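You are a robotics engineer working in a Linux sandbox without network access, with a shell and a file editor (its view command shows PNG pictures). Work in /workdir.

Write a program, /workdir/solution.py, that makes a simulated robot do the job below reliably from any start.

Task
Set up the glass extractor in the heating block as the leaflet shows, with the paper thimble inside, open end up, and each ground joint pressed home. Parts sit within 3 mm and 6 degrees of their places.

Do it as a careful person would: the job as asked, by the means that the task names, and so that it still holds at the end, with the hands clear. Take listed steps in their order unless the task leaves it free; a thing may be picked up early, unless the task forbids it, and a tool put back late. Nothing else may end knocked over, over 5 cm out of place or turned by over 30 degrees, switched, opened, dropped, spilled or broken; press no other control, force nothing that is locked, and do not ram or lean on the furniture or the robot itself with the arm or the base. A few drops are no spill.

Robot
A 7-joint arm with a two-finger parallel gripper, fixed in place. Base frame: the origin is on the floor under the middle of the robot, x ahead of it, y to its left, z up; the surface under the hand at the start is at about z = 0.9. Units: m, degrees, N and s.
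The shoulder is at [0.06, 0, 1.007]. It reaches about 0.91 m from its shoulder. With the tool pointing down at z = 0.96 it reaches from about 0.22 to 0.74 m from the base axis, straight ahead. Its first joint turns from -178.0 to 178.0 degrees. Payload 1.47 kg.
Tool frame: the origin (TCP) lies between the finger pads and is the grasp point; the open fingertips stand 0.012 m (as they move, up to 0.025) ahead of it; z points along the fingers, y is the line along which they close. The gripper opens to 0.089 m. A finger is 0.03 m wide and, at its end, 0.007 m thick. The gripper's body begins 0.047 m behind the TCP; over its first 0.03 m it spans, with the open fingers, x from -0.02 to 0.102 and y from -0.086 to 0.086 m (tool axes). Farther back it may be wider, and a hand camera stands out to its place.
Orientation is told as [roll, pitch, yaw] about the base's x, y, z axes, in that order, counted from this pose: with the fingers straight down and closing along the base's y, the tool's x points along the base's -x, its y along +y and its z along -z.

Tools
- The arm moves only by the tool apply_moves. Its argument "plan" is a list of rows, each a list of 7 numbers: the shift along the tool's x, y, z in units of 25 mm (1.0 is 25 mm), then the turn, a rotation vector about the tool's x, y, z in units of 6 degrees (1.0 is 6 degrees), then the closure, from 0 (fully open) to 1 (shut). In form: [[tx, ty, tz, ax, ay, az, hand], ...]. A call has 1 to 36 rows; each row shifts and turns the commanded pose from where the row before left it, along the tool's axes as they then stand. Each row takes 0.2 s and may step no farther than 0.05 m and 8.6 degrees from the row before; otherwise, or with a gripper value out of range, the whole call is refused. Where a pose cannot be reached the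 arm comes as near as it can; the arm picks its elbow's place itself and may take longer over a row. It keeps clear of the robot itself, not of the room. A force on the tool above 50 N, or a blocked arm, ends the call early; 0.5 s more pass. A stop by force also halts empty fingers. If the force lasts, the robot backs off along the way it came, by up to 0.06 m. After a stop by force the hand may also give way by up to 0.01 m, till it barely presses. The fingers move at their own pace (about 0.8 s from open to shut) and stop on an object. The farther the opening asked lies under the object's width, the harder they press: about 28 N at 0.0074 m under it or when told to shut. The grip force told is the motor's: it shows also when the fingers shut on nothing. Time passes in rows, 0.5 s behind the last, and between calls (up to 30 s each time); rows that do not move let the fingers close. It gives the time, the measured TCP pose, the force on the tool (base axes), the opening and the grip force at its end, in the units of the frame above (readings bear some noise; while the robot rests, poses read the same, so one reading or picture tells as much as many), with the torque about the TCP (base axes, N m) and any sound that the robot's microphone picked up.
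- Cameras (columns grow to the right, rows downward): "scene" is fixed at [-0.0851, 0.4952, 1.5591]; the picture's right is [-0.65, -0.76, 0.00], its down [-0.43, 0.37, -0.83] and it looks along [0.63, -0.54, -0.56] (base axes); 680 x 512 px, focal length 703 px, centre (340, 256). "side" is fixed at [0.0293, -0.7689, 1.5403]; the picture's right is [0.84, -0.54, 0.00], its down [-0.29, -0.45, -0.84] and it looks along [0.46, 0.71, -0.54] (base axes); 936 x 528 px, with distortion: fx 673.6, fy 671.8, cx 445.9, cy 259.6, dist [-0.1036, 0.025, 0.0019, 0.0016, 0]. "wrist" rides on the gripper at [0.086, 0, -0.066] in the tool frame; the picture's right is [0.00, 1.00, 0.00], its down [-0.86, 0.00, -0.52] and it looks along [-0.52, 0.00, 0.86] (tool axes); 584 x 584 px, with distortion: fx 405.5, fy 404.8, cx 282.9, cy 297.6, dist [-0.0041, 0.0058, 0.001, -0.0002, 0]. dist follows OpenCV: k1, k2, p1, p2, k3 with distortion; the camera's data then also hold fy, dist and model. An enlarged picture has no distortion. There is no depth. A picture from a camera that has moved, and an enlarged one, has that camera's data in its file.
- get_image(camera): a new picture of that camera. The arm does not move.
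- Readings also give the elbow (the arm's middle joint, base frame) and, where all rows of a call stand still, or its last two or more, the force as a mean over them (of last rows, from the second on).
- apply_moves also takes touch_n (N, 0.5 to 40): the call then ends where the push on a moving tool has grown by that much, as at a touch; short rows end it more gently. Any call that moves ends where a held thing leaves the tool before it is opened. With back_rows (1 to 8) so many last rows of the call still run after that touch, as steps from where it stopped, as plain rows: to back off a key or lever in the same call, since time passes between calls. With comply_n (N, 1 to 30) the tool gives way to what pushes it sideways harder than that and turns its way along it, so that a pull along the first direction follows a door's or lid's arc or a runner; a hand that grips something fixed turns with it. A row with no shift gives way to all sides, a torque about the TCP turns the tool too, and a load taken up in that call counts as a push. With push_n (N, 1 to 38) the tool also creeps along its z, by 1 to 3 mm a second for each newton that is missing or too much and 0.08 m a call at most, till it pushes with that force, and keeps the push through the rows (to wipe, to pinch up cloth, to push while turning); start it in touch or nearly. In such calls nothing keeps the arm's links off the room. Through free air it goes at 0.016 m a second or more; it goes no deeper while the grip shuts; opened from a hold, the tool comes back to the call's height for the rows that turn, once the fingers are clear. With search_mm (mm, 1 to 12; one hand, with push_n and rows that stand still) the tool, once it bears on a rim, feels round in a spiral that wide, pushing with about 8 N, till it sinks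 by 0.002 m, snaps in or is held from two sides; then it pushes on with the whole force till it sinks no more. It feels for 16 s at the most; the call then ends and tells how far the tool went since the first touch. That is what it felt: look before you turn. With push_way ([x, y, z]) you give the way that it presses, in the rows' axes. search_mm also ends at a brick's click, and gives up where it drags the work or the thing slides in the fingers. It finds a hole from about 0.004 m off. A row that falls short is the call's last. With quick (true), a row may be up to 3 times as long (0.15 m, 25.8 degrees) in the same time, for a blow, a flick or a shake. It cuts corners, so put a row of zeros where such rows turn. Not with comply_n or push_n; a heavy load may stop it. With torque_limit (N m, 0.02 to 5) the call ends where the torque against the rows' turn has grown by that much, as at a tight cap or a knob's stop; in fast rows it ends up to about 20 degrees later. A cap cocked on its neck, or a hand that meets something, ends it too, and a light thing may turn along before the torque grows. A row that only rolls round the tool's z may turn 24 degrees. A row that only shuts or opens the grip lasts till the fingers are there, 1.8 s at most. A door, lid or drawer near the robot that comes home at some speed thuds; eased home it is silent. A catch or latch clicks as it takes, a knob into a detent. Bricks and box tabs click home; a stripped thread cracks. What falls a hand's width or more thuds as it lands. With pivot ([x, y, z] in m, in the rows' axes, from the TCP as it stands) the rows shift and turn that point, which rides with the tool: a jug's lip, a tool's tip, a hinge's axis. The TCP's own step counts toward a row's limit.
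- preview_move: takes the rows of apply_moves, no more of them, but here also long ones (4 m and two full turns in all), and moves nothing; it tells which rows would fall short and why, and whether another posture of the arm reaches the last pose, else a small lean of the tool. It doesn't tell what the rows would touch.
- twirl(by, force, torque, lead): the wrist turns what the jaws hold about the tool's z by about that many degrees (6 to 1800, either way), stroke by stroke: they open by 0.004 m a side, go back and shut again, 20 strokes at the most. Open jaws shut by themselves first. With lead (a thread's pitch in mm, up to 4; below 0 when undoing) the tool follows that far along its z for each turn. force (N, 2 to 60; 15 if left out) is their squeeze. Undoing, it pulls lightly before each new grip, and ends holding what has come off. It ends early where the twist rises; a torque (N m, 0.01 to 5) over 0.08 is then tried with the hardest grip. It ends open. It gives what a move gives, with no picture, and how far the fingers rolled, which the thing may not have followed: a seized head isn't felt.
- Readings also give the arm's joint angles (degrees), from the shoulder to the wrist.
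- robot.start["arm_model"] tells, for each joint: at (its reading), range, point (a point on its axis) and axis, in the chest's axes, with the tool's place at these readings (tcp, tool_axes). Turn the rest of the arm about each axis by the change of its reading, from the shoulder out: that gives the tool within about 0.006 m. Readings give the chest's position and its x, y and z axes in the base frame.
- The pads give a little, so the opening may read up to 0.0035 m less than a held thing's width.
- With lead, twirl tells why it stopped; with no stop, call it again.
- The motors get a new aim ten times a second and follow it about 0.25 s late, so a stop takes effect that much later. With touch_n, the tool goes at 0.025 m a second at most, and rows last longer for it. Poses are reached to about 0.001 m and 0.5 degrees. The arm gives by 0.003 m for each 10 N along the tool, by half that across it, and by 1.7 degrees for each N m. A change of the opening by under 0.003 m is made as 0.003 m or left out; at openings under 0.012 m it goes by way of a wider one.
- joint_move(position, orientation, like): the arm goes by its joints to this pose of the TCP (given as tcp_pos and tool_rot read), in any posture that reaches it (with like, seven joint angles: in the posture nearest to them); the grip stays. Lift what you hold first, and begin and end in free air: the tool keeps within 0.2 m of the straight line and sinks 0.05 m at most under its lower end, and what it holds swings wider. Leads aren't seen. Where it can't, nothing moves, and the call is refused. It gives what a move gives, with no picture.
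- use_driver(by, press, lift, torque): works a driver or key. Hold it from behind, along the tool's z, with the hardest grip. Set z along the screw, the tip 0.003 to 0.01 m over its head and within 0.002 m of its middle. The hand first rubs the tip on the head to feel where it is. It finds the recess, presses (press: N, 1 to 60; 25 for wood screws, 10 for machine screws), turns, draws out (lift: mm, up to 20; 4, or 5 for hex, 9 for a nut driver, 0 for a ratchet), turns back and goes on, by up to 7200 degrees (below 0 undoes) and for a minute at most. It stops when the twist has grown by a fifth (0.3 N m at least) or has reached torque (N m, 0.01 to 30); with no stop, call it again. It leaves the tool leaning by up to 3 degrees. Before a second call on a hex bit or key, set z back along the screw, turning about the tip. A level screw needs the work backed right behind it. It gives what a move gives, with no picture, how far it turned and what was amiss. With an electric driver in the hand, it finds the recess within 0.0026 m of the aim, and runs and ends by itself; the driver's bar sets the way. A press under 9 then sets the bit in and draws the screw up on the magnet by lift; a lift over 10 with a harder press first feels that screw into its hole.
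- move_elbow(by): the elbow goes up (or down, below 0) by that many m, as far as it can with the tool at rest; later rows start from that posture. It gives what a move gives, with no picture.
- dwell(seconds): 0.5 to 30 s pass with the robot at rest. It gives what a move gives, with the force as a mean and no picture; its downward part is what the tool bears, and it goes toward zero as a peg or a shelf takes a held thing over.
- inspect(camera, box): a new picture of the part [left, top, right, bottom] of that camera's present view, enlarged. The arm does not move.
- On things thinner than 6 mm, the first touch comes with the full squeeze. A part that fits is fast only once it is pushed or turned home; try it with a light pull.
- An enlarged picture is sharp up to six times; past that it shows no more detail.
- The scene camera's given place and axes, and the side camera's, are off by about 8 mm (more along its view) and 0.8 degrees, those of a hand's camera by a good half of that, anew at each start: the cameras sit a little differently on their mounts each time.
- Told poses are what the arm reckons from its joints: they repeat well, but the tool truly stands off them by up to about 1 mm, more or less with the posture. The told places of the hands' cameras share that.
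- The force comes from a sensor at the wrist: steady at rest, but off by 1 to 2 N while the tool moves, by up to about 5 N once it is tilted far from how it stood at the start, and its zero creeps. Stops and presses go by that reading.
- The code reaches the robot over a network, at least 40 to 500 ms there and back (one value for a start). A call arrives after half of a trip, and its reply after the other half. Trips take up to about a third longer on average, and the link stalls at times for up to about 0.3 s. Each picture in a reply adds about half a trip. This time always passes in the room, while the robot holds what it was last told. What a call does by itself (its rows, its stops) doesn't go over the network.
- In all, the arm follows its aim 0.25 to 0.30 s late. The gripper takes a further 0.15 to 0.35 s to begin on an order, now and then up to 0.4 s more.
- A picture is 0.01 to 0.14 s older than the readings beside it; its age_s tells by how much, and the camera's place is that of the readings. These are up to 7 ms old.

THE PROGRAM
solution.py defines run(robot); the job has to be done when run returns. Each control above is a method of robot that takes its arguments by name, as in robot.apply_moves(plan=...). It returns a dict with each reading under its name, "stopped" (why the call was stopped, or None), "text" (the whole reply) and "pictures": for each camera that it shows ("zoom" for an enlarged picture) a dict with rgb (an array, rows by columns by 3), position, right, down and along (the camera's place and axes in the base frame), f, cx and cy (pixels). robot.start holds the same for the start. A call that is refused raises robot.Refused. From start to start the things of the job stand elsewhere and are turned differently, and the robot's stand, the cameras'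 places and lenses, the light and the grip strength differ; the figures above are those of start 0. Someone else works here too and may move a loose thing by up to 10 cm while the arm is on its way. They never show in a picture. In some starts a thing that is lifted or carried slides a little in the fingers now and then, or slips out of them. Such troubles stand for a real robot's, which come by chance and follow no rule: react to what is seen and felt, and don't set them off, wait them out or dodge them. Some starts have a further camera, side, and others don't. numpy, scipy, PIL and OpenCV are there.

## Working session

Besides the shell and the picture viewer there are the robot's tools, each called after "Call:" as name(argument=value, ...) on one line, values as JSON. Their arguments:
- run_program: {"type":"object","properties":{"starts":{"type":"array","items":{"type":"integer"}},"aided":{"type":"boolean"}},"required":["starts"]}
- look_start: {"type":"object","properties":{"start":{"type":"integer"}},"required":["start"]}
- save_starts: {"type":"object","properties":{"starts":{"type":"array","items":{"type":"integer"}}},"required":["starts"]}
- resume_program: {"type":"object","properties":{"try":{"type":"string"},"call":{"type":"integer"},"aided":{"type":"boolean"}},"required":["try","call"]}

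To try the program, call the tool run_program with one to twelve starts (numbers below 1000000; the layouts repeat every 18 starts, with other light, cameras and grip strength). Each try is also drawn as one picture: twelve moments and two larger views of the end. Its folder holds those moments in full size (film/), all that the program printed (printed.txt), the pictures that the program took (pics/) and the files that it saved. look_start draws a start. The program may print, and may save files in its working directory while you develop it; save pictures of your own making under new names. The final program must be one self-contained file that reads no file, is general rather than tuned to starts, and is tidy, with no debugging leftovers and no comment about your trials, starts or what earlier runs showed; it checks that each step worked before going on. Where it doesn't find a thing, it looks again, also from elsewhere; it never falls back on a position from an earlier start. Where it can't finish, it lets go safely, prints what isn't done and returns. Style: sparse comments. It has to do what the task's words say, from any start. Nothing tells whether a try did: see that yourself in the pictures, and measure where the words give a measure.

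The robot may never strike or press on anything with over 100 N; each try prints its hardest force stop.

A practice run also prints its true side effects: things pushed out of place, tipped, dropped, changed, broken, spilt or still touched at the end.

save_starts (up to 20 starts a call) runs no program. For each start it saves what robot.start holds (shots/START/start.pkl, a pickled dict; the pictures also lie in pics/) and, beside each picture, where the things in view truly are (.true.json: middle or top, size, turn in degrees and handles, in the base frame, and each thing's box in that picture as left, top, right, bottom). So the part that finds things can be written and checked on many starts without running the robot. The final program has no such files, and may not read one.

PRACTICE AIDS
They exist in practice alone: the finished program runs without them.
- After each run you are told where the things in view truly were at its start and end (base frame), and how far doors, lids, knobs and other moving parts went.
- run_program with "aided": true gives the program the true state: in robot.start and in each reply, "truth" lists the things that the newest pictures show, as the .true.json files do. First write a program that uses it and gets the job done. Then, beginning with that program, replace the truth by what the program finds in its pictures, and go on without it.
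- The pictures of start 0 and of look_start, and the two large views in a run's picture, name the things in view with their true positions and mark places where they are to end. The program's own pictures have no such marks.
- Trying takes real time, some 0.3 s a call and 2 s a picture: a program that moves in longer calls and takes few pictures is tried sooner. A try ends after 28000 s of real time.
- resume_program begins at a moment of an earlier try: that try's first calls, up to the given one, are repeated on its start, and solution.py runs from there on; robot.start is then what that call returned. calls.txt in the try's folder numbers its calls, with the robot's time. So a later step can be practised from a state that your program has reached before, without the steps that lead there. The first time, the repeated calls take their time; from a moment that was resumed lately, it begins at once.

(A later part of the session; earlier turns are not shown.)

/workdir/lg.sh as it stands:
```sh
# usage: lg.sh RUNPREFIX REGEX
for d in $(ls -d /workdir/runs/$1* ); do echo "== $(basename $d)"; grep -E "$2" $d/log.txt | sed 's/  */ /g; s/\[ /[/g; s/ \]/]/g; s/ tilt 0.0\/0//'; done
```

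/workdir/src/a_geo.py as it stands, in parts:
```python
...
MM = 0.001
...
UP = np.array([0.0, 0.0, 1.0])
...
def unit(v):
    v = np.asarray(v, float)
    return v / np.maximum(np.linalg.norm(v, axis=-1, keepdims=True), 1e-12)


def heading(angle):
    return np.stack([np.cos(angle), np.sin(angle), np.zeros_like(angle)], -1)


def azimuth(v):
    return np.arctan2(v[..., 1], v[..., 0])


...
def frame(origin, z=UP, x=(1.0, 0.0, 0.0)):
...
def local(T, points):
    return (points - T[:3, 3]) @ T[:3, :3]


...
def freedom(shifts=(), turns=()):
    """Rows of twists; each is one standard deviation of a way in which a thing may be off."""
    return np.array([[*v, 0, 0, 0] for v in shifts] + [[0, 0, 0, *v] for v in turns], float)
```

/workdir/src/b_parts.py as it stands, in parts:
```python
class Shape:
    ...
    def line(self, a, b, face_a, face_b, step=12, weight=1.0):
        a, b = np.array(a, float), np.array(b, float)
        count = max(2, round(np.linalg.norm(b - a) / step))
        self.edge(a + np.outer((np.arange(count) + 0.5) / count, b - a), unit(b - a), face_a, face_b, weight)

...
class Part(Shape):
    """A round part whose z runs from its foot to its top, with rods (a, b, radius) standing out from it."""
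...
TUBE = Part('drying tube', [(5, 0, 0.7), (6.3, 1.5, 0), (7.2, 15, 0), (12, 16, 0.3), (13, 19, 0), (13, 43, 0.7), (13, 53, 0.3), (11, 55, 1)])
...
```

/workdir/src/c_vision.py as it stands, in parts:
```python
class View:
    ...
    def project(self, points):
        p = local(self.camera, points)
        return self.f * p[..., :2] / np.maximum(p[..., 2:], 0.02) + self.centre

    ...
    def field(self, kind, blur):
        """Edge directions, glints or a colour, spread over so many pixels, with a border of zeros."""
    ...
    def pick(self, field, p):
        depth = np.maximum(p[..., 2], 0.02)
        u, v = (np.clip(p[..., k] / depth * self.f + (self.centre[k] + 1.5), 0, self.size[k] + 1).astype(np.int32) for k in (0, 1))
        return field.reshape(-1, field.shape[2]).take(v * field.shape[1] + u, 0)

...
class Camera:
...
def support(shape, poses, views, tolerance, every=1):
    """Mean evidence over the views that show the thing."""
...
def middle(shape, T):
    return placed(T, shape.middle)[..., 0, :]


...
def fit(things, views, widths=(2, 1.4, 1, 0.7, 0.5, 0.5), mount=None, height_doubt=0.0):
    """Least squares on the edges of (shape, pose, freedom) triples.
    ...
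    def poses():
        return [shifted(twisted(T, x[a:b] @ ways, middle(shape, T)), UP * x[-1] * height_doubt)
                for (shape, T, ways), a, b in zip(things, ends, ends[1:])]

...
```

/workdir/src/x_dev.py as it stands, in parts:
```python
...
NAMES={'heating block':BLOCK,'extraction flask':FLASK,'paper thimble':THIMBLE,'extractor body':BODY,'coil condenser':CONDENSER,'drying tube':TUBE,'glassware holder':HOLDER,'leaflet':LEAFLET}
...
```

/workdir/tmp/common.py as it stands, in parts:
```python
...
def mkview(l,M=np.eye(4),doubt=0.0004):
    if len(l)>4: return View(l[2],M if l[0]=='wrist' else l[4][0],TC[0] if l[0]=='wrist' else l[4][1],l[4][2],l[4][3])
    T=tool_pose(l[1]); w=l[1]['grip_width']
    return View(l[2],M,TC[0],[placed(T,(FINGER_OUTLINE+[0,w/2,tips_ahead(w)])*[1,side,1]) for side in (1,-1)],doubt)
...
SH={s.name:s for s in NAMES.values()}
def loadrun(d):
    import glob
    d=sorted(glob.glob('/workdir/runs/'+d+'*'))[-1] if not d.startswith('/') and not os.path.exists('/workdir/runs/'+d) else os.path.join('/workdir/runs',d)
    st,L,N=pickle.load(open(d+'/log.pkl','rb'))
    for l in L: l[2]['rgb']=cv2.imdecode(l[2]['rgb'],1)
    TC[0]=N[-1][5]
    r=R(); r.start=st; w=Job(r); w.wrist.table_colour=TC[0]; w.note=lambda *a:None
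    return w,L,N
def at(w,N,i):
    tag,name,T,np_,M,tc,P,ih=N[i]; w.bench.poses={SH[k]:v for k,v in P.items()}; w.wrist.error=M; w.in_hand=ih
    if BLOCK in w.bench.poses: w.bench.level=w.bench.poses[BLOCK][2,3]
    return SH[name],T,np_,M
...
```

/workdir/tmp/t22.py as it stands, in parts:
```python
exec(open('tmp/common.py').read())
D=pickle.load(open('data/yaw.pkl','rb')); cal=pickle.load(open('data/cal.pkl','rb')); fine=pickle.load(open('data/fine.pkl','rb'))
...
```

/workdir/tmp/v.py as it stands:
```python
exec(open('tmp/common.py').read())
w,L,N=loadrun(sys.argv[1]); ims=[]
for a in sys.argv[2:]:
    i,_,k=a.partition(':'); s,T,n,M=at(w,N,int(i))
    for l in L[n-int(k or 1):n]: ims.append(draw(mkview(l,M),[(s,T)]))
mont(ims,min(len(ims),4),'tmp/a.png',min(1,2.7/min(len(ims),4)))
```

```bash
cd /workdir && python3 sm.py 021 2600; ls runs | tail -6; cat runs/021_start2/log.txt | tail -5
```

```text
== 021_start0 23 mv body a90^ s112 w41 c3.9 | 40 mv cond a75^ s64 w38 c4.0 |  #247 jm like off 5 [-31. 20. -1. 44. 0. 109. 35.] [-29.5, 18.9, -3.5, 49.3, 1.4, 105.1, 34.8] the held thing left the tool; the commanded pose is now the measured one heard: thud stopped: the held thing left the tool; t | 48 trouble block the condenser slipped out of the fingers | 52 confirm condenser e[163.1 -4.4 24.4] dyaw -60.9 tilt 90.7/90 -0.10 | 53 cand 18 0.73 | 55 mv cond a60^ s68 w38 c3.2 | 57 held condenser e[1.2 4.5 0.3] dyaw 14.6 tilt 0.5/1 0.53 0.60 [0.8 -0.7 -0.] [2.5 -2.3 -0.1] [-0.2 -0.3 -0.] | 63 lower condenser 20.56 | 65 lower condenser 21.16 | 71 held tube e[2.9 -0.3 -4.3] tilt 12.9/0 0.16 0.27 [-0.4 -0.1 -1.] [2.5 0.7 -5.1] [3.3 -12.5 -0.] | 72 held tube e[6.8 -1.6 -7.] tilt 7.9/13 0.03 0.14 [0.1 0. -0.7] [-6.8 -1.8 -2.7] [-2.1 8. 0.] | 73 held tube e[1.2 -0.4 -13.1]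 tilt 4.6/5 0.10 0.19 [0.4 0.1 -0.2] [6.9 1.8 -5.4] [1.2 -4.5 0.] | 74 lower tube -8.43 | 75 trouble block the drying tube does not go into its place | 76 held tube e[2. -1.9 -12.9] tilt 0.2/9 0.12 0.12 [-0.5 -0.1 0.5] [-2.2 -0.6 0.9] [-0.1 0.3 0.] | 86 confirm tube e[0.3 -0.2 -0.7] 0.28 | 87 cand 280 0.20 | 88 confirm tube e[-179.9 -274. -296.4] tilt 92.1/0 -0.05 | 89 cand 280 0.14 | 90 confirm tube e[-57.6 -117. -295.6] tilt 91.0/0 0.05 | 91 cand 280 0.12 | 92 confirm tube e[-124.4 249.5 -296.6] tilt 93.8/0 0.06 | 93 cand 280 0.12 | 94 confirm tube e[-201.7 246.1 -296.5] tilt 87.4/0 0.06 | 95 cand 260 0.24 | 96 confirm tube e[-72.9 -14.7 -279.7] 0.01 | 97 cand 297 0.23 | 98 confirm tube e[-72.4 246. -296.9] tilt 100.0/0 0.05 | 99 cand 278 0.23 | 100 confirm tube e[-52.2 -139.4 -289.8] tilt 113.0/0 0.06 | 101 cand 297 0.21 |  #586 jm like off 1 [25. -13. -0. 86. 3. 103. -35.] [23.3, -12.5, 0.9, 85.4, 3.3, 103.0, -35.0] None heard: pop, pop | 102 confirm tube e[-156.4 299.1 -282.7] tilt 0.0/10 0.06 | 103 cand 398 0.17 | 104 confirm tube e[-368.3 -211.2 -300.3] tilt 89.8/10 -0.03 | 105 cand 283 0.17 | 106 confirm tube e[-67. 225.1 -297.7] tilt 90.3/10 0.09 | 107 cand 283 0.15 | 108 confirm tube e[-39.1 53.1 -262.] tilt 90.7/10 0.12 | 109 cand 38 0.14 | 110 confirm tube e[0.4 -1.3 -2.7] 0.29 | 111 cand 277 0.47 | 112 confirm tube e[100.1 -68. -292.2] tilt 153.3/0 0.10 | 113 cand 277 0.36 | 114 confirm tube e[82.2 -37.7 -302.2] tilt 91.7/0 0.14 | 115 cand 3 0.21 | 116 confirm tube e[1.1 1.5 -2.7] 0.31 | peak MB 891 cpu 314
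== 021_start1 23 mv body a75v s117 w41 c3.2 | 40 mv cond a75^ s64 w38 c3.6 | peak MB 721 cpu 217
== 021_start2 23 mv body a75^ s117 w41 c3.2
== 021_start3 19 trouble block the fingers missed the flask | 22 confirm flask e[40.5 -21.8 -16.4] tilt 95.4/0 0.07 | 23 cand 1 0.43 | 31 mv body a135^ s-7 w23 c8.9 tight | 36 mv body a75v s117 w41 c2.7 | 53 mv cond a75^ s64 w38 c3.9 | 68 confirm tube e[-0.9 -0.3 -1.3] 0.27 |  #396 jm like off 1 [-71. -18. 0. 105. -0. 62. 0.] [-70.1, -17.9, -0.8, 104.3, -0.1, 62.6, 0.5] None heard: pop, pop | 69 cand 7 0.30 | 70 confirm tube e[-0.7 -0.7 -3.3] 0.23 | 71 cand 363 0.19 | 72 confirm tube e[-364.4 -40.2 -296.6] tilt 89.2/0 -0.07 | 73 cand 282 0.17 | 74 confirm tube e[24.1 38.9 -262.8] tilt 89.6/0 0.11 | 75 cand 379 0.11 | 76 confirm tube e[-359.8 -55.2 -299.2] tilt 88.8/0 -0.06 | 77 cand 7 0.29 | 78 confirm tube e[-0.2 -0.7 -3.3] 0.27 | 79 cand 261 0.27 | 80 confirm tube e[3.7 1.6 -3.3] 0.00 | 81 cand 260 0.24 | 82 confirm tube e[-24.4 -36.8 -261.7] tilt 90.3/0 0.03 | 83 cand 363 0.20 | 84 confirm tube e[-338.8 -75.8 -300.6] tilt 90.7/0 -0.09 | 85 cand 3 0.27 | 86 confirm tube e[0.5 0.6 -3.3] 0.22 | 87 cand 499 0.16 | 88 confirm tube e[-500.5 144.4 -296.7] tilt 89.4/0 -0.08 | 89 cand 282 0.14 | 90 confirm tube e[-136. 95.3 -282.3] -0.01 | 91 cand 282 0.13 | 92 confirm tube e[115.1 -80.9 -261.1] tilt 88.6/0 0.07 | 93 cand 3 0.26 | 94 confirm tube e[-1.3 0.1 -3.3] 0.25 | 95 cand 291 0.22 |  #514 jm like off 30 [-65. 23. -0. 72. 1. 69. -5.] [-35.2, 17.6, -5.1, 57.5, -28.5, 98.6, 24.7] the force on the tool passed its limit at 53 N (the readings are from after the stop); the commanded pose is now the measure | 96 trouble block the arm was stopped on its way |  #561 jm like off 53 [-68. 25. -0. 79. 12. 63. -42.] [-72.5, 40.7, 3.6, 26.0, 12.0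, 103.2, -34.4] the force on the tool passed its limit at 86 N (the readings are from after the stop); the commanded pose is now the measu | 100 trouble block the arm was stopped on its way |  #562 jm like off 37 [-79. 30. 2. 59. 31. 101. -79.] [-77.4, 42.1, 7.0, 22.5, 16.5, 115.1, -44.7] the force on the tool passed its limit at 78 N (the readings are from after the stop); the commanded pose is now the measu | 101 trouble block the arm was stopped on its way | peak MB 805 cpu 295
== 021_start4 23 mv body a60^ s121 w41 c2.8 | 38 confirm thimble e[-0.5 0.3 -0.6] 0.28 | 40 mv cond a90^ s118 w22 c4.9 | peak MB 751 cpu 214
== 021_start5 13 confirm tube e[0.8 -0.4 0.5] 0.23 | 14 cand 1 0.32 | 15 confirm tube e[0.6 -0.3 0.5] 0.29 | 16 cand 188 0.19 | 17 confirm tube e[-184.2 145.6 -36.7] tilt 89.8/0 0.09 | 18 cand 287 0.16 | 19 confirm tube e[23.7 310.7 -36.] tilt 88.6/0 0.13 | 20 cand 152 0.16 | 21 confirm tube e[-127.2 53.5 -35.6] tilt 89.3/0 0.06 | 22 cand 174 0.49 | 23 confirm tube e[141.2 189. 0.5] tilt 92.3/0 0.10 | 24 cand 152 0.36 | 25 confirm tube e[118.1 171.8 -30.] tilt 80.5/0 0.12 | 26 cand 134 0.36 | 27 confirm tube e[133.2 164.8 0.6] tilt 85.9/0 0.06 | 28 cand 0 0.40 | 39 mv body a75^ s117 w41 c2.6 | 56 mv cond a75^ s64 w38 c3.4 | 60 lower condenser 4.65 | 67 confirm tube e[0.4 -0.6 0.5] 0.28 | 68 cand 1 0.32 | 71 hover tube e[0.6 -0.2 0.5] 0.17 | 72 held tube e[-3.7 -2.3 -8.1] tilt 11.5/0 0.10 0.48 [0.3 -0.3 -0.2] [7. -7.1 -8.1] [-8. -7.9 -0.] | 75 lower tube 13.12 | 77 lower tube 13.06 | 78 lower tube 14.56 | 79 lower tube 14.36 | 80 lower tube 5.76 | 82 cand 289 0.16 | 83 confirm tube e[-57.6 -249. -295.6] tilt 90.4/0 0.03 | 84 cand 280 0.12 | 85 confirm tube e[-2.000e-01 -1.383e+02 -2.943e+02] tilt 89.7/0 0.03 | 86 cand 280 0.11 | 87 confirm tube e[130.5 74.1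 -296.8] tilt 87.4/0 -0.07 | 88 cand 280 0.11 | 89 confirm tube e[-79.9 -244.8 -293.8] tilt 89.1/0 -0.01 | 90 cand 285 0.44 | 91 confirm tube e[250.9 -202.4 -284.2] tilt 50.0/0 0.08 | 92 cand 278 0.36 | 93 confirm tube e[222.6 -235.2 -298.3] tilt 57.7/0 0.14 | 94 cand 280 0.36 | 95 confirm tube e[217. -170.1 -296.5] tilt 84.4/0 0.10 | 96 cand 280 0.12 | 97 confirm tube e[-260.8 -248.7 -296.5] tilt 89.8/0 -0.10 | 98 cand 610 0.09 | 99 cand 280 0.08 | 100 cand 280 0.08 | 101 cand 296 0.29 | 102 confirm tube e[237.1 -157.2 -280.5] -0.01 | 103 cand 276 0.27 | 104 confirm tube e[223.9 34.9 -280.2] tilt 53.9/0 0.04 | 105 cand 258 0.25 | 106 confirm tube e[229.4 48.7 -257.8] tilt 86.9/0 0.02 | 107 cand 281 0.25 | 108 confirm tube e[237.2 -250.9 -300.8] tilt 91.9/0 0.11 | 109 cand 2 0.22 | 112 hover tube e[0.5 -0.4 -1.5] 0.17 | 113 held tube e[0.8 0.1 -12.1] tilt 8.4/0 0.07 0.16 [0.6 0.6 0.5] [2.5 2.4 -10.1] [5.9 -5.9 -0.] | 114 held tube e[3. -0.3 -11.6] tilt 0.3/8 0.15 0.16 [0. 0. -0.1] [-0.7 -0.7 -0.6] [-0. 0. 0.] | 115 lower tube -7.76 | 116 trouble block the drying tube does not go into its place | 117 held tube e[1.5 -1.7 -12.5] tilt 0.1/8 0.07 0.08 [0.2 0.1 -0.3] [0.4 0.4 -0.6] [0.1 -0.1 0.] | 118 lower tube -8.73 | 119 trouble block the drying tube does not go into its place | 120 held tube e[2.5 -2.1 -12.1] tilt 0.1/9 0.07 0.07 [0.1 0.1 -0.2] [0.2 0.2 -2.] [0.1 -0.1 -0.] | 121 lower tube -8.95 | 122 trouble block th
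021_start0
021_start1
021_start2
021_start3
021_start4
021_start5
23 t180 p46 move body  a75^ s117 w41 c3.2 to [ 0.596 -0.074  0.914]
24 t192 p47 hover body e[0.7 0.4 0.6] dyaw 0.3 tilt 89.1/89 0.56
   #102 z 0.9342 F [0.1, 0.2, -0.3] M [-0.01, 0.02, -0.02] w 0.0409 26.90
25 t207 p50 held body e[1.7 0.5 1. ] dyaw -1.1 tilt 0.2/1 0.39 0.42 [-0.1  0.2 -1.1] [-0.9  1.5 -3.8] [-0. -0.  0.]
26 t214 p50 lower body  0.62 [0. 0. 0.]
```

```bash
cd /workdir && ls runs/021_start2 && tail -3 runs/021_start2/calls.txt | cut -c1-300; cat runs/021_start2/printed.txt | tail -5; bash lg.sh 021_start0 '^(4[0-9]|5[4-9]|6[0-9]|7[0-9]|8[0-6]) |#(2[3-9]|3)' | cut -c1-190 | head -70
```

```text
log.txt
pics
printed.txt
solution.py
== 021_start0
40 t384 p71 move condenser a75^ s64 w38 c4.0 to [0.537 -0.296 0.914]
41 t403 p72 hover condenser e[0.8 0.7 -0.1] dyaw 0.4 tilt 90.3/90 0.80
42 t421 p75 held condenser e[0.6 0.8 -0.3] dyaw -0.6 tilt 8.1/8 0.41 0.66 [-0.4 0.2 -0.6] [-13. 8.7 -0.7] [4.4 6.6 -0.]
43 t427 p78 held condenser e[0.9 -0. 0.1] dyaw 0.3 tilt 0.4/0 0.58 0.58 [-0.1 0.1 0.1] [-0.3 0.2 -0.1] [0.1 0.1 0.]
44 t435 p78 lower condenser 0.06 [0. 0. 0.]
45 t459 p82 confirm condenser e[1.3 0.7 0.3] dyaw -0.2 0.77
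46 t459 p82 move condenser a0v s127 w22 c2.0 to [0.532 -0.063 1.075]
47 t470 p83 hover condenser e[1.3 0.7 0.3] dyaw -0.2 0.50
 #245 z 1.0421 F [0.3, 0.3, -0.1] M [-0.06, 0.05, -0.02] w 0.0207 27.70
 #247 jm like off 5 [-31. 20. -1. 44. 0. 109. 35.] [-29.5, 18.9, -3.5, 49.3, 1.4, 105.1, 34.8] the held thing left the tool; the commanded pose is now the measured one heard: thud stopped: t
48 t482 p83 trouble block the condenser slipped out of the fingers
 #248 touch_n=10 z 1.2539 F [-0.2, 0.3, -0.4] M [-0.05, -0.02, -0.02] w 0.0000 21.00 out of reach, approached as far as the arm can: row 2 (row 2: the arm is stretched; short by 0.007 m and 
49 t502 p85 confirm block e[1.1 0.7 -0.2] dyaw 0.5 0.40
54 t626 p114 confirm condenser e[2.2 0.4 -4.3] dyaw -1.4 tilt 89.2/90 0.71
55 t626 p114 move condenser a60^ s68 w38 c3.2 to [0.536 -0.297 0.914]
56 t635 p115 hover condenser e[2.2 0.4 -4.3] dyaw -1.4 tilt 89.2/90 0.81
 #333 z 0.9363 F [0.9, 1.6, 0.4] M [-0.22, 0.11, 0.05] w 0.0377 28.10
57 t654 p118 held condenser e[1.2 4.5 0.3] dyaw 14.6 tilt 0.5/1 0.53 0.60 [0.8 -0.7 -0.] [2.5 -2.3 -0.1] [-0.2 -0.3 -0.]
58 t661 p118 lower condenser 0.47 [0. 0. 0.]
59 t684 p122 confirm condenser e[0.3 0.2 0.3] dyaw -0.3 0.68
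60 t684 p122 move condenser a0v s127 w22 c1.9 to [0.532 -0.063 1.075]
61 t694 p123 hover condenser e[0.3 0.2 0.3] dyaw -0.3 0.52
 #361 z 1.0418 F [0.1, 0.6, 0.2] M [-0.12, 0.02, -0.01] w 0.0207 27.60
62 t711 p126 held condenser e[1.8 -0.8 -0.5] dyaw -2.6 tilt 0.3/3 0.73 0.87 [-0.1 -0.4 0.3] [-1.5 -5.4 0.5] [-0.1 0. 0.]
63 t718 p126 lower condenser 20.56 [0. 0. 0.]
64 t720 p129 held condenser e[2.1 -0.5 -0.2] dyaw -2.6 tilt 0.3/3 0.74 0.87 [-0.1 -0.4 0.2] [-1.5 -5.6 0.3] [-0.1 0. 0.]
65 t727 p129 lower condenser 21.16 [0. 0. 0.]
66 t732 p129 lower condenser 1.36 [2. 0. 0.]
 #382 push_n=22 z 1.2021 F [-1.3, 0.4, 20.0] M [-0.33, 0.01, -0.02] w 0.0204 27.60 heard: snap
67 t763 p133 confirm condenser e[0.7 0.8 -0.7] dyaw 0.0 0.81
68 t775 p135 confirm tube e[0.3 0.1 0.3] 0.36
69 t775 p135 move tube a15^ s55 w26 c1.5 to [0.531 -0.063 1.179]
70 t783 p136 hover tube e[0.3 0.1 0.3] 0.28
71 t799 p139 held tube e[2.9 -0.3 -4.3] tilt 12.9/0 0.16 0.27 [-0.4 -0.1 -1.] [2.5 0.7 -5.1] [3.3 -12.5 -0.]
72 t804 p142 held tube e[6.8 -1.6 -7.] tilt 7.9/13 0.03 0.14 [0.1 0. -0.7] [-6.8 -1.8 -2.7] [-2.1 8. 0.]
73 t809 p145 held tube e[1.2 -0.4 -13.1] tilt 4.6/5 0.10 0.19 [0.4 0.1 -0.2] [6.9 1.8 -5.4] [1.2 -4.5 0.]
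74 t817 p145 lower tube -8.43 [0. 0. 0.]
75 t819 p145 trouble block the drying tube does not go into its place
76 t825 p148 held tube e[2. -1.9 -12.9] tilt 0.2/9 0.12 0.12 [-0.5 -0.1 0.5] [-2.2 -0.6 0.9] [-0.1 0.3 0.]
77 t833 p148 lower tube -0.24 [0. 0. 0.]
78 t858 p150 confirm block e[1.1 0.5 -0.2] dyaw 0.5 0.57
79 t902 p156 confirm holder e[0.8 0.5 -0.2] dyaw 0.1 1.06
80 t923 p160 confirm condenser e[1.1 0.6 -0.7] dyaw -0.3 0.76
81 t939 p162 confirm tube e[1.2 0.6 0.3] 0.36
82 t939 p162 move tube a15^ s55 w26 c1.5 to [0.532 -0.063 1.179]
83 t949 p163 hover tube e[1.2 0.6 0.3] 0.29
84 t966 p166 held tube e[-0.6 -0. 0.1] tilt 0.4/0 0.23 0.25 [0.2 -0.1 -0.2] [0.3 -0.1 -0.9] [-0. -0.1 0.]
85 t974 p166 lower tube 1.19 [0. 0. 0.]
86 t988 p168 confirm tube e[0.3 -0.2 -0.7] 0.28tail: cannot open 'runs/021_start2/calls.txt' for reading: No such file or directory
```

```bash
cd /workdir && python3 tmp/v.py 021_start5 13:2 67:2 71 72:3 && echo ok
```

```text
ok
```

View /workdir/tmp/a.png

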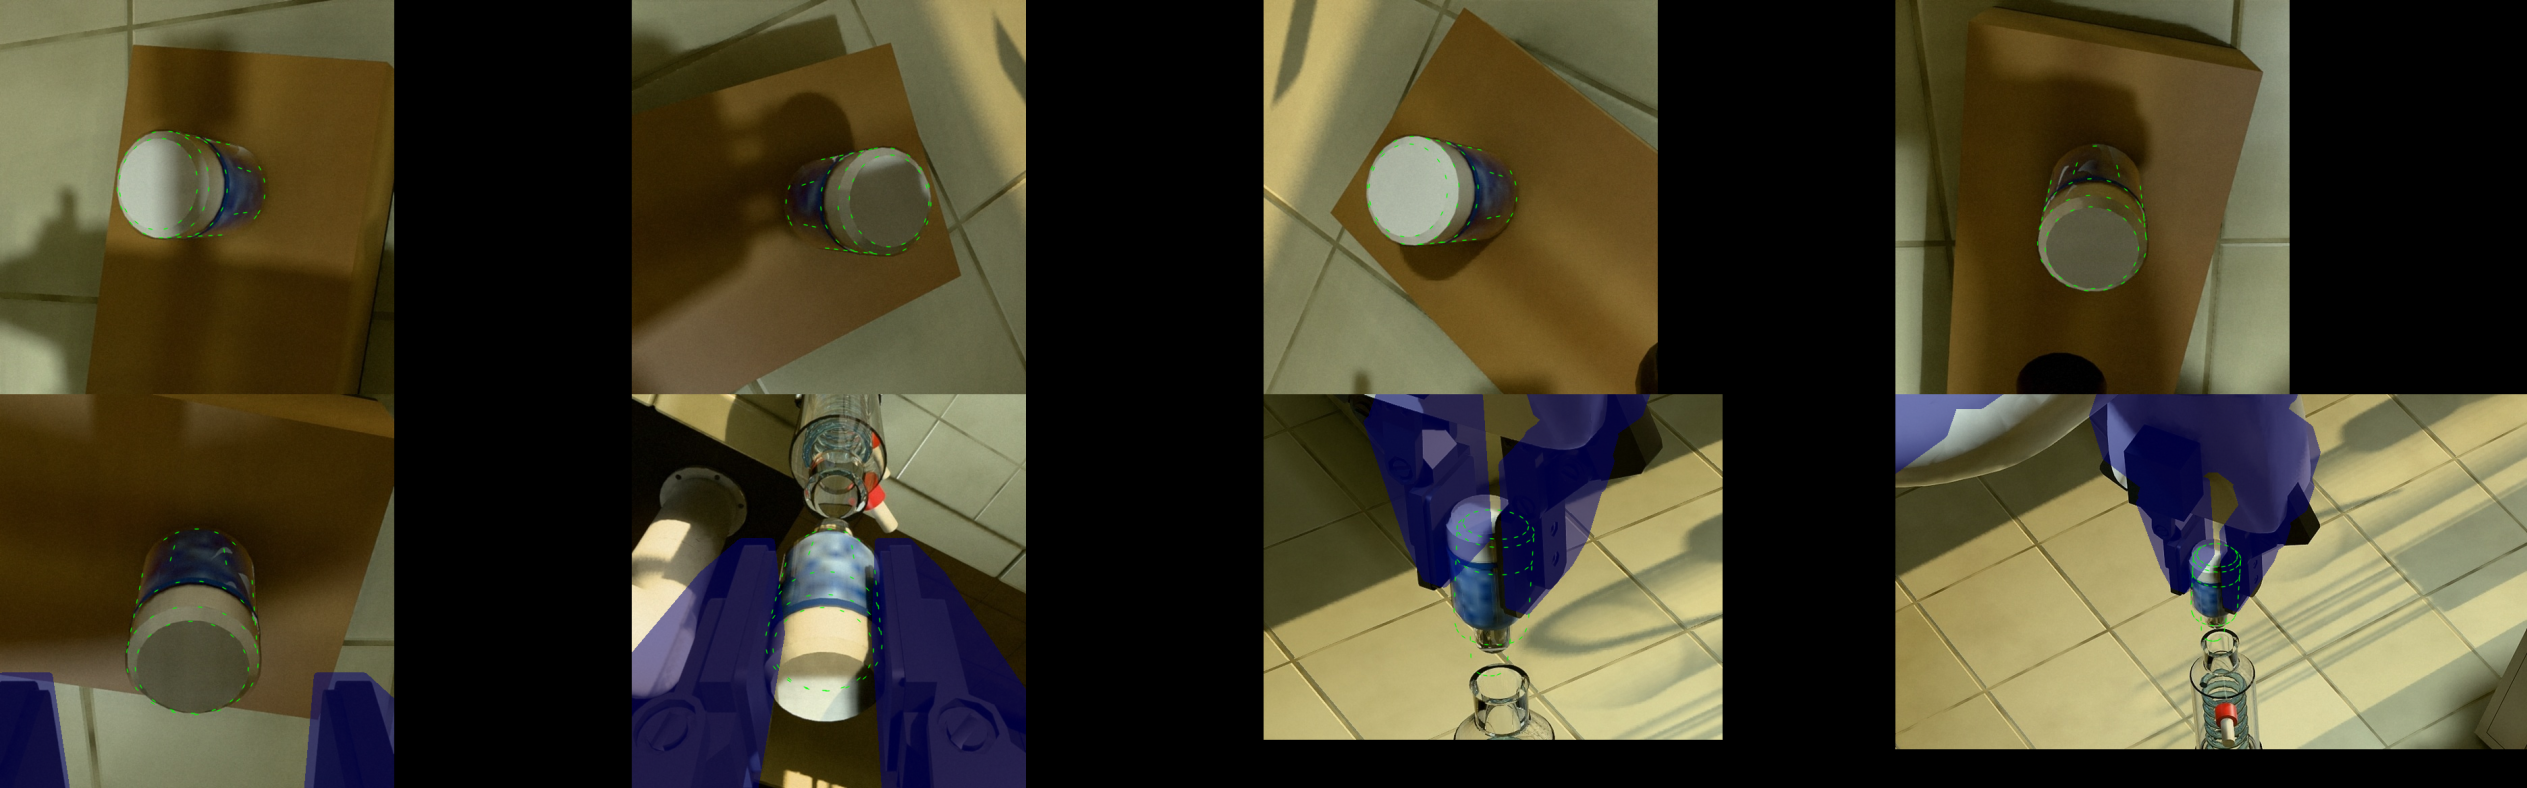

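```bash
cd /workdir && cat > tmp/t30.py <<'E'
exec(open('tmp/common.py').read())
w,L,N=loadrun('021_start5')
def side(v,T,lo=-6,hi=62,k=9,half=18):
    # picture of the plane through the axis, facing the camera
    e=unit((v.camera[:3,3]-T[:3,3])*[1,1,0]); r=np.cross(UP,e)
    s,x=np.meshgrid(np.arange(hi,lo,-1/k),np.arange(-half,half,1/k),indexing='ij')
    P=T[:3,3]+s[...,None]*MM*UP+x[...,None]*MM*r
    im=cv2.remap(v.rgb,v.project(P).astype(np.float32),None,cv2.INTER_CUBIC).copy()
    for h in range(0,hi,5): cv2.line(im,(0,int((hi-h)*k)),(14 if h%10 else 30,int((hi-h)*k)),(255,0,0),1)
    for xx in range(-15,16,5): cv2.line(im,(int((xx+half)*k),0),(int((xx+half)*k),14),(255,0,0),1)
    d=np.degrees(np.arcsin(unit(v.camera[:3,3]-middle(TUBE,T))[2])); cv2.putText(im,'%.0f'%d,(40,40),0,0.8,(255,0,0),2)
    return im
ims=[]
s,T,n,M=at(w,N,72)
for l in L[n-3:n]:
    v=mkview(l,M); c=np.array(l[3]['drying tube']['centre']); print(c,l[3]['drying tube'])
    ims.append(side(v,frame(c-UP*0.0275)))
w,L,N=loadrun('021_start1')
i=[k for k,x in enumerate(N) if x[0]=='held' and x[1]=='drying tube'][0]
s,T,n,M=at(w,N,i)
for l in L[n-3:n]:
    v=mkview(l,M); c=np.array(l[3]['drying tube']['centre'])
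    ims.append(side(v,frame(c-UP*0.0275)))
cv2.imwrite('tmp/a.png',np.hstack(ims)[...,::-1])
E
python3 tmp/t30.py
```

```text
[ 0.41 -0.04  1.24] {'name': 'drying tube', 'centre': [0.409, -0.041, 1.24], 'size': [0.026, 0.026, 0.055], 'yaw': -70.0, 'tilt': 0, 'foot_top_z': [1.213, 1.268]}
[ 0.41 -0.04  1.24] {'name': 'drying tube', 'centre': [0.409, -0.042, 1.24], 'size': [0.026, 0.026, 0.055], 'yaw': -70.0, 'tilt': 0, 'foot_top_z': [1.213, 1.268]}
[ 0.41 -0.04  1.24] {'name': 'drying tube', 'centre': [0.409, -0.041, 1.24], 'size': [0.026, 0.026, 0.055], 'yaw': -70.0, 'tilt': 0, 'foot_top_z': [1.213, 1.268]}
```

View /workdir/tmp/a.png

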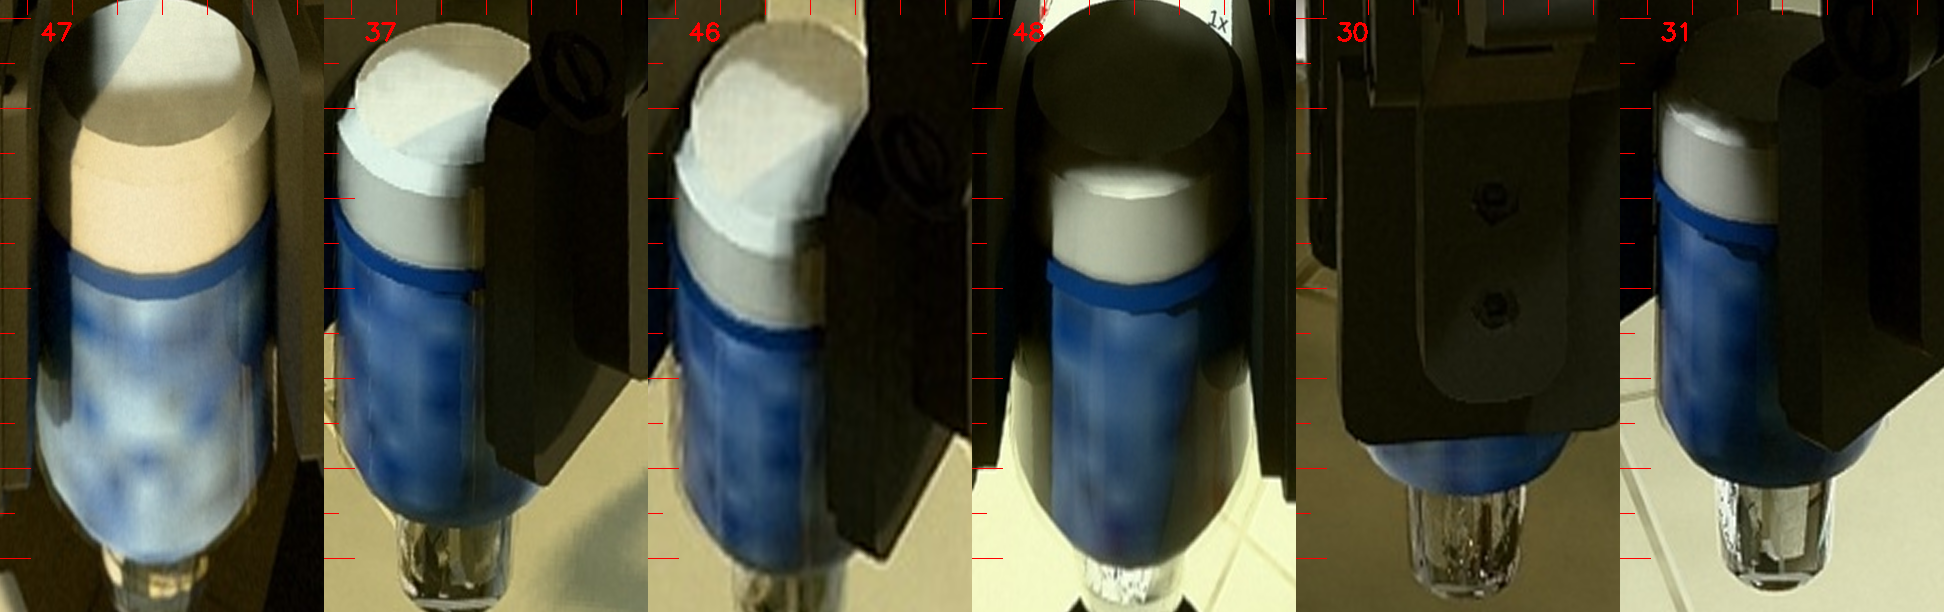

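```bash
cd /workdir && cat > tmp/t31.py <<'E'
exec(open('tmp/common.py').read())
part=SH[sys.argv[1]]; tn=[k for k,v in NAMES.items() if v is part][0]
rs=np.arange(2,part.radius/MM+4,0.25); ss=np.arange(-4,part.length/MM+5,0.25)
acc=np.zeros((len(ss),len(rs))); cnt=acc*0+1e-9; nv=0
for run in ['021_start0','021_start1','021_start4','021_start5','021_start3']:
    w,L,N=loadrun(run)
    for i,x in enumerate(N):
        if x[0] in('confirm','hover') and x[1]==part.name:
            s,T,n,M=at(w,N,i); t=L[n-1][3].get(tn)
            if not t or t['tilt']>0 or np.linalg.norm(middle(s,T)-t['centre'])>0.002 : continue
            T=T.copy(); T[2,3]=t['centre'][2]-part.length/2+w.bench.level-0.9
            for l in L[n-(1 if x[0]=='hover' else 2):n]:
                v=mkview(l,M); e=azimuth(v.camera[:3,3]-T[:3,3]); a=e+np.radians(np.linspace(-80,80,17))
                P=T[:3,3]+rs[None,:,None,None]*MM*heading(a)+ss[:,None,None,None]*MM*UP
                tt=np.cross(UP,heading(a)); p=v.project(P); d=unit(v.project(P+1e-4*tt)-p)
                f=v.field('edges',0.8); q=v.pick(f,local(v.camera,P))
                m=((d[...,1]**2-d[...,0]**2)*q[...,0]-2*d[...,0]*d[...,1]*q[...,1])
                acc+=(m*q[...,2]).sum(-1); cnt+=q[...,2].sum(-1); nv+=1
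a=acc/cnt; print(nv,a.max())
from scipy.ndimage import maximum_filter
pk=np.argwhere((a==maximum_filter(a,7))&(a>0.2))
for i,j in pk: print('r %.2f s %.2f  %.2f'%(rs[j],ss[i],a[i,j]))
cv2.imwrite('tmp/a.png',cv2.resize(np.clip(a[::-1]*400,0,255).astype(np.uint8),None,fx=3,fy=3))
E
python3 tmp/t31.py 'drying tube'; python3 tmp/t31.py 'thimble'
```

```text
52 0.7367560803512689
r 13.25 s 18.50  0.48
r 13.50 s 29.00  0.28
r 13.25 s 42.25  0.72
r 13.50 s 45.25  0.74
r 13.25 s 53.75  0.66
r 11.00 s 55.25  0.55
r 12.50 s 59.00  0.41
37 0.7497273178502846
r 13.75 s 4.50  0.62
r 16.25 s 12.50  0.33
r 13.75 s 16.25  0.32
r 13.75 s 23.50  0.30
r 13.50 s 28.00  0.29
r 13.50 s 30.00  0.29
r 13.50 s 32.25  0.28
r 14.25 s 39.25  0.23
r 14.25 s 43.50  0.25
r 14.00 s 49.00  0.27
r 14.00 s 51.00  0.27
r 11.50 s 55.25  0.56
r 11.25 s 59.25  0.75
r 13.50 s 59.50  0.65
r 13.25 s 64.00  0.57
```

```bash
cd /workdir && cat > tmp/t32.py <<'E'
exec(open('tmp/common.py').read())
S=[]
for run in ['021_start0','021_start1','021_start4','021_start5','021_start3']:
    w,L,N=loadrun(run); k=0
    for i,x in enumerate(N):
        if x[0] in('confirm','hover','held') and x[1]=='drying tube':
            s,T,n,M=at(w,N,i); t=L[n-1][3].get('drying tube')
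            if not t or t['tilt']>0 or (x[0]!='held' and np.linalg.norm(middle(s,T)-t['centre'])>0.002): continue
            k+=1
            if k>6: continue
            if x[0]=='held': T=frame(np.array(t['centre'])-UP*0.0275)
            T=T.copy(); T[2,3]=t['centre'][2]-0.0275+w.bench.level-0.9
            S.append((x[0],T,[mkview(l,M) for l in L[n-{'hover':1,'confirm':2,'held':len(w.robot.start['pictures'])}[x[0]]:n]]))
    del L
print([s[0][:2] for s in S])
def mk(p,wt=(0.7,0.5,0.7,1,0.7,1)):
    t=Part('t',[(p[0],0,wt[0]),(p[1],1.5,0),(p[2],15,0),(p[3],15.3,0),(p[4],p[5],wt[1]),(p[4],p[6],wt[2]),(p[4],p[7],wt[3]),(p[8],p[9],wt[4]),(p[10],55,wt[5])])
    return t
def ev(t,refit=False):
    out=[]
    for k,(tag,T,vs) in enumerate(S):
        if refit:
            f=fit([(t,T,freedom(np.eye(3)*MM))],vs,(1,0.7,0.5,0.5)); S[k]=(tag,f.poses[0],f.views)
        out.append(support(t,S[k][1][None],S[k][2],0.3*MM)[0])
    return np.array(out)
p=np.array([5,6.3,7.2,10,13,18.5,42.3,45,12.8,53.2,10.6])
print(ev(mk(p),True))
for it in range(3):
    for j in range(len(p)):
        c=[p+np.eye(len(p))[j]*d for d in (0,-0.8,-0.3,0.3,0.8)]; p=c[np.argmax([ev(mk(q)).mean() for q in c])]
    print(p,ev(mk(p),True).mean())
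print(ev(mk(p)))
for j in range(6): print(j,[round(ev(mk(p,np.array((0.7,0.5,0.7,1,0.7,1))*(1+f*np.eye(6)[j]))).mean(),3) for f in(-1,0,1)])
E
python3 tmp/t32.py; bash lg.sh 021_start3 '^(1[6-9]|2[0-4]) |#[5-9][0-9] ' | cut -c1-200
```

```text
['co', 'co', 'ho', 'he', 'co', 'ho', 'co', 'co', 'ho', 'he', 'co', 'co', 'co', 'ho', 'he', 'co', 'co', 'co', 'co', 'co', 'co', 'ho', 'co', 'co', 'ho', 'he', 'co']
[0.28 0.28 0.27 0.19 0.27 0.28 0.32 0.33 0.31 0.19 0.29 0.28 0.27 0.23 0.21 0.26 0.23 0.24 0.25 0.26 0.24 0.26 0.24 0.24 0.16 0.14 0.21]
[ 4.7  5.5  8.  10.8 13.3 17.7 42.3 44.2 13.1 53.2 10.9] 0.2767846018997889
[ 4.7  5.2  8.8 10.8 13.3 17.4 41.5 44.2 13.1 53.2 11.2] 0.2815523599692528
[ 4.4  5.2  9.6 10.8 13.3 17.4 41.5 44.2 13.1 53.2 11.2] 0.28401893273370366
[0.33 0.32 0.32 0.17 0.31 0.33 0.35 0.36 0.35 0.2  0.31 0.32 0.31 0.28 0.22 0.27 0.27 0.29 0.3  0.29 0.3  0.3  0.28 0.3  0.18 0.16 0.23]
0 [np.float64(0.307), np.float64(0.284), np.float64(0.264)]
1 [np.float64(0.3), np.float64(0.284), np.float64(0.271)]
2 [np.float64(0.298), np.float64(0.284), np.float64(0.273)]
3 [np.float64(0.295), np.float64(0.284), np.float64(0.276)]
4 [np.float64(0.259), np.float64(0.284), np.float64(0.303)]
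5 [np.float64(0.258), np.float64(0.284), np.float64(0.302)]
== 021_start3
16 t135 p42 confirm flask e[-0.3 -0.6 -0.3] 0.43
17 t135 p42 move flask a0v s90 w31 c1.3 to [0.371 -0.404 0.913]
18 t144 p43 hover flask e[-0.3 -0.6 -0.3] 0.41
 #85 z 0.9895 F [0.4, -0.1, 0.1] M [0.02, 0.06, 0.0] w 0.0000 22.60
19 t153 p43 trouble block the fingers missed the flask
20 t161 p45 confirm block e[-0.8 -0.3 -0.8] dyaw -0.0 0.67
21 t182 p51 confirm holder e[-0.5 -0.3 -0.8] dyaw 0.4 0.92
22 t193 p53 confirm flask e[40.5 -21.8 -16.4] tilt 95.4/0 0.07
23 t207 p69 candidate flask e[-1.3 0.4 -0.3] 0.43
24 t228 p71 confirm flask e[-0.3 0.4 -0.3] 0.43
```

```bash
cd /workdir && bash lg.sh 02 'held' | grep -v "held tube" | cut -d' ' -f5- | cut -c1-130
```

```text
flask e[0.2 0.5 -0.2] tilt 0.1/0 0.37 0.37 [-0.2 -0.2 0.] [-0.2 -0.2 0.1] [-0.1 0.1 0.]
body e[-0.3 1.5 0.7] dyaw -0.6 tilt 0.3/0 0.59 0.59 [0.1 -0.7 -1.] [0.1 -0.5 -1.4] [-0.4 -0. 0.]
off 1 [-24. 17. 0. 63. -0. 100. -22.] [-23.6, 16.8, 0.1, 63.7, 0.1, 99.1, -22.0] the held thing left the tool; the commanded pose 
body e[0.5 0.1 1.4] dyaw -3.3 tilt 89.8/93 0.57 0.74 [-0.1 0.1 0.1] [0.3 -0.3 -0.5] [0.1 0.1 0.]
body e[0.9 -1.6 0.1] dyaw -0.5 tilt 0.4/2 0.35 0.41 [0.5 0.8 0.3] [0.7 1.1 0.2] [0.4 -0.3 0.]
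body e[-0.1 0.2 -0.9] dyaw -1.1 tilt 0.3/1 0.62 0.62 [-0.5 -0.1 0.] [-0.4 -0.1 -0.] [-0.1 0.2 0.]
thimble e[-0.3 -0.1 -1.1] tilt 0.6/1 0.28 0.29 [-0.5 -0. 0.8] [-0.7 -0. 1.5] [-0. 0.4 -0.]

flask e[0.2 -0.3 0.7] tilt 0.2/1 0.32 0.32 [-0. 0.1 0.6] [-0. 0.1 1.4] [-0. -0. -0.]
body e[1. 0.8 0.6] dyaw 0.5 tilt 0.7/0 0.43 0.43 [-0.8 1.3 -1.] [-1.2 2. -1.8] [0.5 0.3 0.]
body e[0.2 -0. -0.4] dyaw -0.9 tilt 0.1/1 0.57 0.58 [-0.5 0.5 0.2] [-0.7 0.7 0.1] [0.2 0.2 0.]
thimble e[0.4 0.2 1.] tilt 0.1/0 0.60 0.62 [0.2 0.2 0.7] [0.6 0.6 1.8] [0.1 -0.1 0.]

flask e[-0.6 0.4 -0.9] tilt 0.2/0 0.39 0.42 [-0. -0.1 0.3] [-0. -0.8 1.8] [-0.1 0. 0.]
body e[-1.1 -0.2 -0.2] dyaw 1.4 tilt 96.0/95 0.36 0.66 [0.2 -0.3 0.1] [-1.1 1.6 0.3] [4.9 3.4 0.]
body e[-1.2 -0.2 -0.8] dyaw 1.0 tilt 90.4/90 0.59 0.62 [0.1 -0.1 -0.3] [2. -2.9 -0.2] [0.4 0.2 0.]
body e[-1.1 0.4 0.2] dyaw -1.9 tilt 0.8/1 0.50 0.54 [0.8 -1.2 -0.9] [1. -1.5 -2.3] [-0.6 -0.4 0.]
body e[-0.3 -0.7 -1.] dyaw -0.9 tilt 0.1/0 0.59 0.59 [-0.5 0.3 -0.8] [-1. 0.6 -1.2] [0.1 0.2 -0.]
thimble e[-0. 0.1 -0.6] tilt 0.1/0 0.38 0.40 [-0.3 -0. -0.1] [-0.6 -0. -0.5] [-0. 0.2 -0.]

flask e[0.6 0.3 -0.2] tilt 0.2/0 0.37 0.37 [0.5 0.1 0.] [1. 0.3 0.4] [0.1 -0.3 -0.]
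body e[-0.1 -0. 0.2] dyaw 2.3 tilt 0.4/1 0.48 0.49 [-0.1 0.1 0.4] [-0.1 0.1 0.2] [-0.2 -0.1 0.]
body e[-0. 0.7 0.3] dyaw -0.2 tilt 0.2/0 0.60 0.60 [0. 0.2 0.3] [0.1 0.5 0.4] [0.1 -0. -0.]
thimble e[-0.3 -0.1 0.4] tilt 0.2/0 0.36 0.36 [0.1 -0.1 -0.] [0.5 -0.3 -0.] [-0. -0.1 0.]
condenser e[-0.6 -0.1 -0.2] dyaw -10.5 tilt 16.1/15 0.05 0.53 [-0.8 -0.2 -0.4] [-32.4 -10.4 3.5] [-4.9 15.3 -0.]
condenser e[-0.5 1. -0.2] dyaw -9.8 tilt 0.2/2 0.63 0.62 [0.6 0.2 0.2] [1.2 0.4 0.9] [0.1 -0.2 -0.]
condenser e[-0.1 -0.4 0.4] dyaw -0.1 tilt 0.1/0 0.69 0.76 [-0. -0. 0.1] [0. 0.2 1.8] [0. -0. 0.]

flask e[0.4 0.6 -0.] tilt 0.5/0 0.38 0.38 [-0.2 -0.1 0.] [-0.2 -0.1 0.2] [-0.1 0.1 -0.]
body e[0.4 1.4 0.4] dyaw -0.5 tilt 0.5/0 0.61 0.62 [0.1 -0.7 -1.] [0.1 -0.7 -1.8] [-0.4 -0.1 -0.]
body e[-1. -0.4 0.] dyaw -1.2 tilt 0.2/0 0.56 0.56 [-0. -0. -0.] [0.1 0.1 -0.2] [0. -0. 0.]
thimble e[-1. -0. -1.] tilt 1.2/3 0.30 0.32 [-1.3 -0.7 1.] [-2.5 -1.4 1.6] [-0.6 1. -0.]
condenser e[0.6 0.8 -0.3] dyaw -0.6 tilt 8.1/8 0.41 0.66 [-0.4 0.2 -0.6] [-13. 8.7 -0.7] [4.4 6.6 -0.]
condenser e[0.9 -0. 0.1] dyaw 0.3 tilt 0.4/0 0.58 0.58 [-0.1 0.1 0.1] [-0.3 0.2 -0.1] [0.1 0.1 0.]
off 5 [-31. 20. -1. 44. 0. 109. 35.] [-29.5, 18.9, -3.5, 49.3, 1.4, 105.1, 34.8] the held thing left the tool; the commanded pose 
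condenser e[1.2 4.5 0.3] dyaw 14.6 tilt 0.5/1 0.53 0.60 [0.8 -0.7 -0.] [2.5 -2.3 -0.1] [-0.2 -0.3 -0.]
condenser e[1.8 -0.8 -0.5] dyaw -2.6 tilt 0.3/3 0.73 0.87 [-0.1 -0.4 0.3] [-1.5 -5.4 0.5] [-0.1 0. 0.]
condenser e[2.1 -0.5 -0.2] dyaw -2.6 tilt 0.3/3 0.74 0.87 [-0.1 -0.4 0.2] [-1.5 -5.6 0.3] [-0.1 0. 0.]

flask e[-0.5 0.9 -0.3] tilt 0.1/1 0.36 0.37 [-0.4 -0.1 0.3] [-0.7 -0.2 0.6] [-0.1 0.3 0.]
body e[-0.5 1.2 -0.1] dyaw 1.0 tilt 1.2/1 0.37 0.63 [0.1 -0.1 0.] [-0.6 1. -1.1] [-1.1 -0.7 0.]
body e[-0.5 1.6 -0.8] dyaw 0.5 tilt 0.1/0 0.65 0.66 [-0. -0. -0.1] [0.4 0.4 -0.3] [-0. 0. -0.]
thimble e[-0.7 1.1 -0.8] tilt 0.3/0 0.60 0.61 [-0.1 -0. 0.3] [-0.2 -0. 0.6] [-0. 0.1 0.]
condenser e[-0.5 1.2 -1.1] dyaw -1.5 tilt 0.3/1 0.57 0.60 [-0. 0. 0.2] [2.1 -1.4 0.8] [0.1 0.1 0.]
condenser e[-0.8 0.4 -1.1] dyaw -0.2 tilt 0.1/0 0.80 0.80 [0.1 0.1 -0.1] [0.3 0.5 0.7] [0. -0. -0.]

flask e[0.7 0.2 0.1] tilt 0.4/0 0.30 0.31 [-0.3 0.3 0.4] [-0.2 0.2 1.2] [0.1 0.1 -0.]
body e[1.7 0.5 1.] dyaw -1.1 tilt 0.2/1 0.39 0.42 [-0.1 0.2 -1.1] [-0.9 1.5 -3.8] [-0. -0. 0.]

flask e[-0.9 0.1 -1.1] tilt 0.1/1 0.31 0.33 [0.1 -0. 0.3] [0.4 -0.2 1.3] [-0.1 -0.1 0.]
body e[-0.9 -1.1 -1.2] dyaw 1.3 tilt 89.6/89 0.52 0.53 [0. -0. 0.4] [-1.7 2.8 0.8] [-0.4 -0.2 0.]
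body e[-0.5 -0.5 0.] dyaw -0.9 tilt 0.2/1 0.54 0.53 [-0. 0.1 -0.9] [-0.4 0.7 -3.] [0. 0. 0.]
body e[-0.6 -0.5 -1.2] dyaw -1.0 tilt 0.3/0 0.58 0.57 [-0.4 0.4 -0.2] [-0.6 0.6 -0.4] [0.2 0.2 -0.]
thimble e[-0.8 0.1 -1.3] tilt 0.5/1 0.38 0.39 [-0.3 1. 0.1] [-0.4 1.5 0.5] [0.6 0.2 0.]
condenser e[-0.9 0.1 -1.1] dyaw -3.4 tilt 0.1/0 0.68 0.71 [0.5 -0.3 -0.4] [2.4 -1.5 -0.8] [-0.1 -0.1 0.]
condenser e[-0.1 -0.1 -0.9] dyaw 0.2 tilt 0.3/0 0.58 0.63 [0.3 -1.1 -0.2] [0.9 -3.2 -1.4] [-0.3 -0.1 0.]

flask e[-0.5 0.5 -0.9] tilt 0.3/0 0.34 0.34 [-0.2 0. 0.1] [-0.4 0.1 0.7] [0. 0. -0.]
body e[-0.2 -1. -0.7] dyaw -0.4 tilt 0.2/1 0.53 0.54 [-0.7 1.2 -0.8] [-1.1 1.8 -1.] [0.4 0.2 -0.]
body e[0.1 0.1 -0.1] dyaw -0.1 tilt 0.4/0 0.64 0.64 [-0.5 -0.5 -0.1] [-0.7 -0.7 -0.1] [-0.3 0.3 -0.]
thimble e[0.6 -0.1 -0.6] tilt 0.1/0 0.41 0.45 [-0.2 0.1 0.2] [0.3 -0.1 3.1] [0. 0.1 -0.]
condenser e[0.5 -0.6 -0.9] dyaw -2.3 tilt 10.0/11 0.35 0.91 [-1.4 0.5 0.4] [-20.1 6.9 1.6] [3.3 9.6 0.]
condenser e[-0.2 -0.2 -0.6] dyaw -1.7 tilt 0.3/1 0.78 0.81 [-0.6 0.2 0.3] [-1. 0.3 0.7] [0.1 0.3 -0.]
condenser e[0.1 0.2 -0.8] dyaw 0.1 tilt 0.3/0 0.84 0.89 [0.1 0. -0.2] [-1. -0.3 1.6] [-0. 0. 0.]

flask e[0.7 0. -0.9] tilt 0.6/0 0.35 0.38 [-0.4 -0.7 -0.3] [-0.6 -1.1 0.6] [-0.5 0.3 0.]
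body e[0. -0. -0.7] dyaw -0.3 tilt 0.1/1 0.49 0.49 [-0.1 0.2 -0.3] [-0.7 1.2 -4.4] [-0.1 -0. 0.]
body e[-1. -0.8 -0.5] dyaw 0.0 tilt 0.3/0 0.61 0.63 [0.5 0.8 -0.5] [0.7 1.2 -1.6] [0.4 -0.2 -0.]
thimble e[0. 0.2 -0.8] tilt 0.4/1 0.24 0.21 [-0.3 1.1 -0.8] [-1.2 4.4 -5.3] [0.7 0.2 -0.]
condenser e[0.4 2.5 1.] dyaw -1.6 tilt 0.1/0 0.42 0.58 [0.2 -0.1 0.1] [2.2 -1.5 1.] [0.1 0.1 -0.]
condenser e[0.3 2.6 0.7] dyaw -1.6 tilt 0.2/0 0.57 0.63 [-0.6 0.4 -0.1] [-0.8 0.5 0.8] [0.1 0.1 0.]
condenser e[0.4 0.7 -0.3] dyaw -0.0 tilt 0.3/0 0.31 0.41 [0.2 0.7 0.2] [0.3 1.3 -2.4] [0.2 -0.1 -0.]
```

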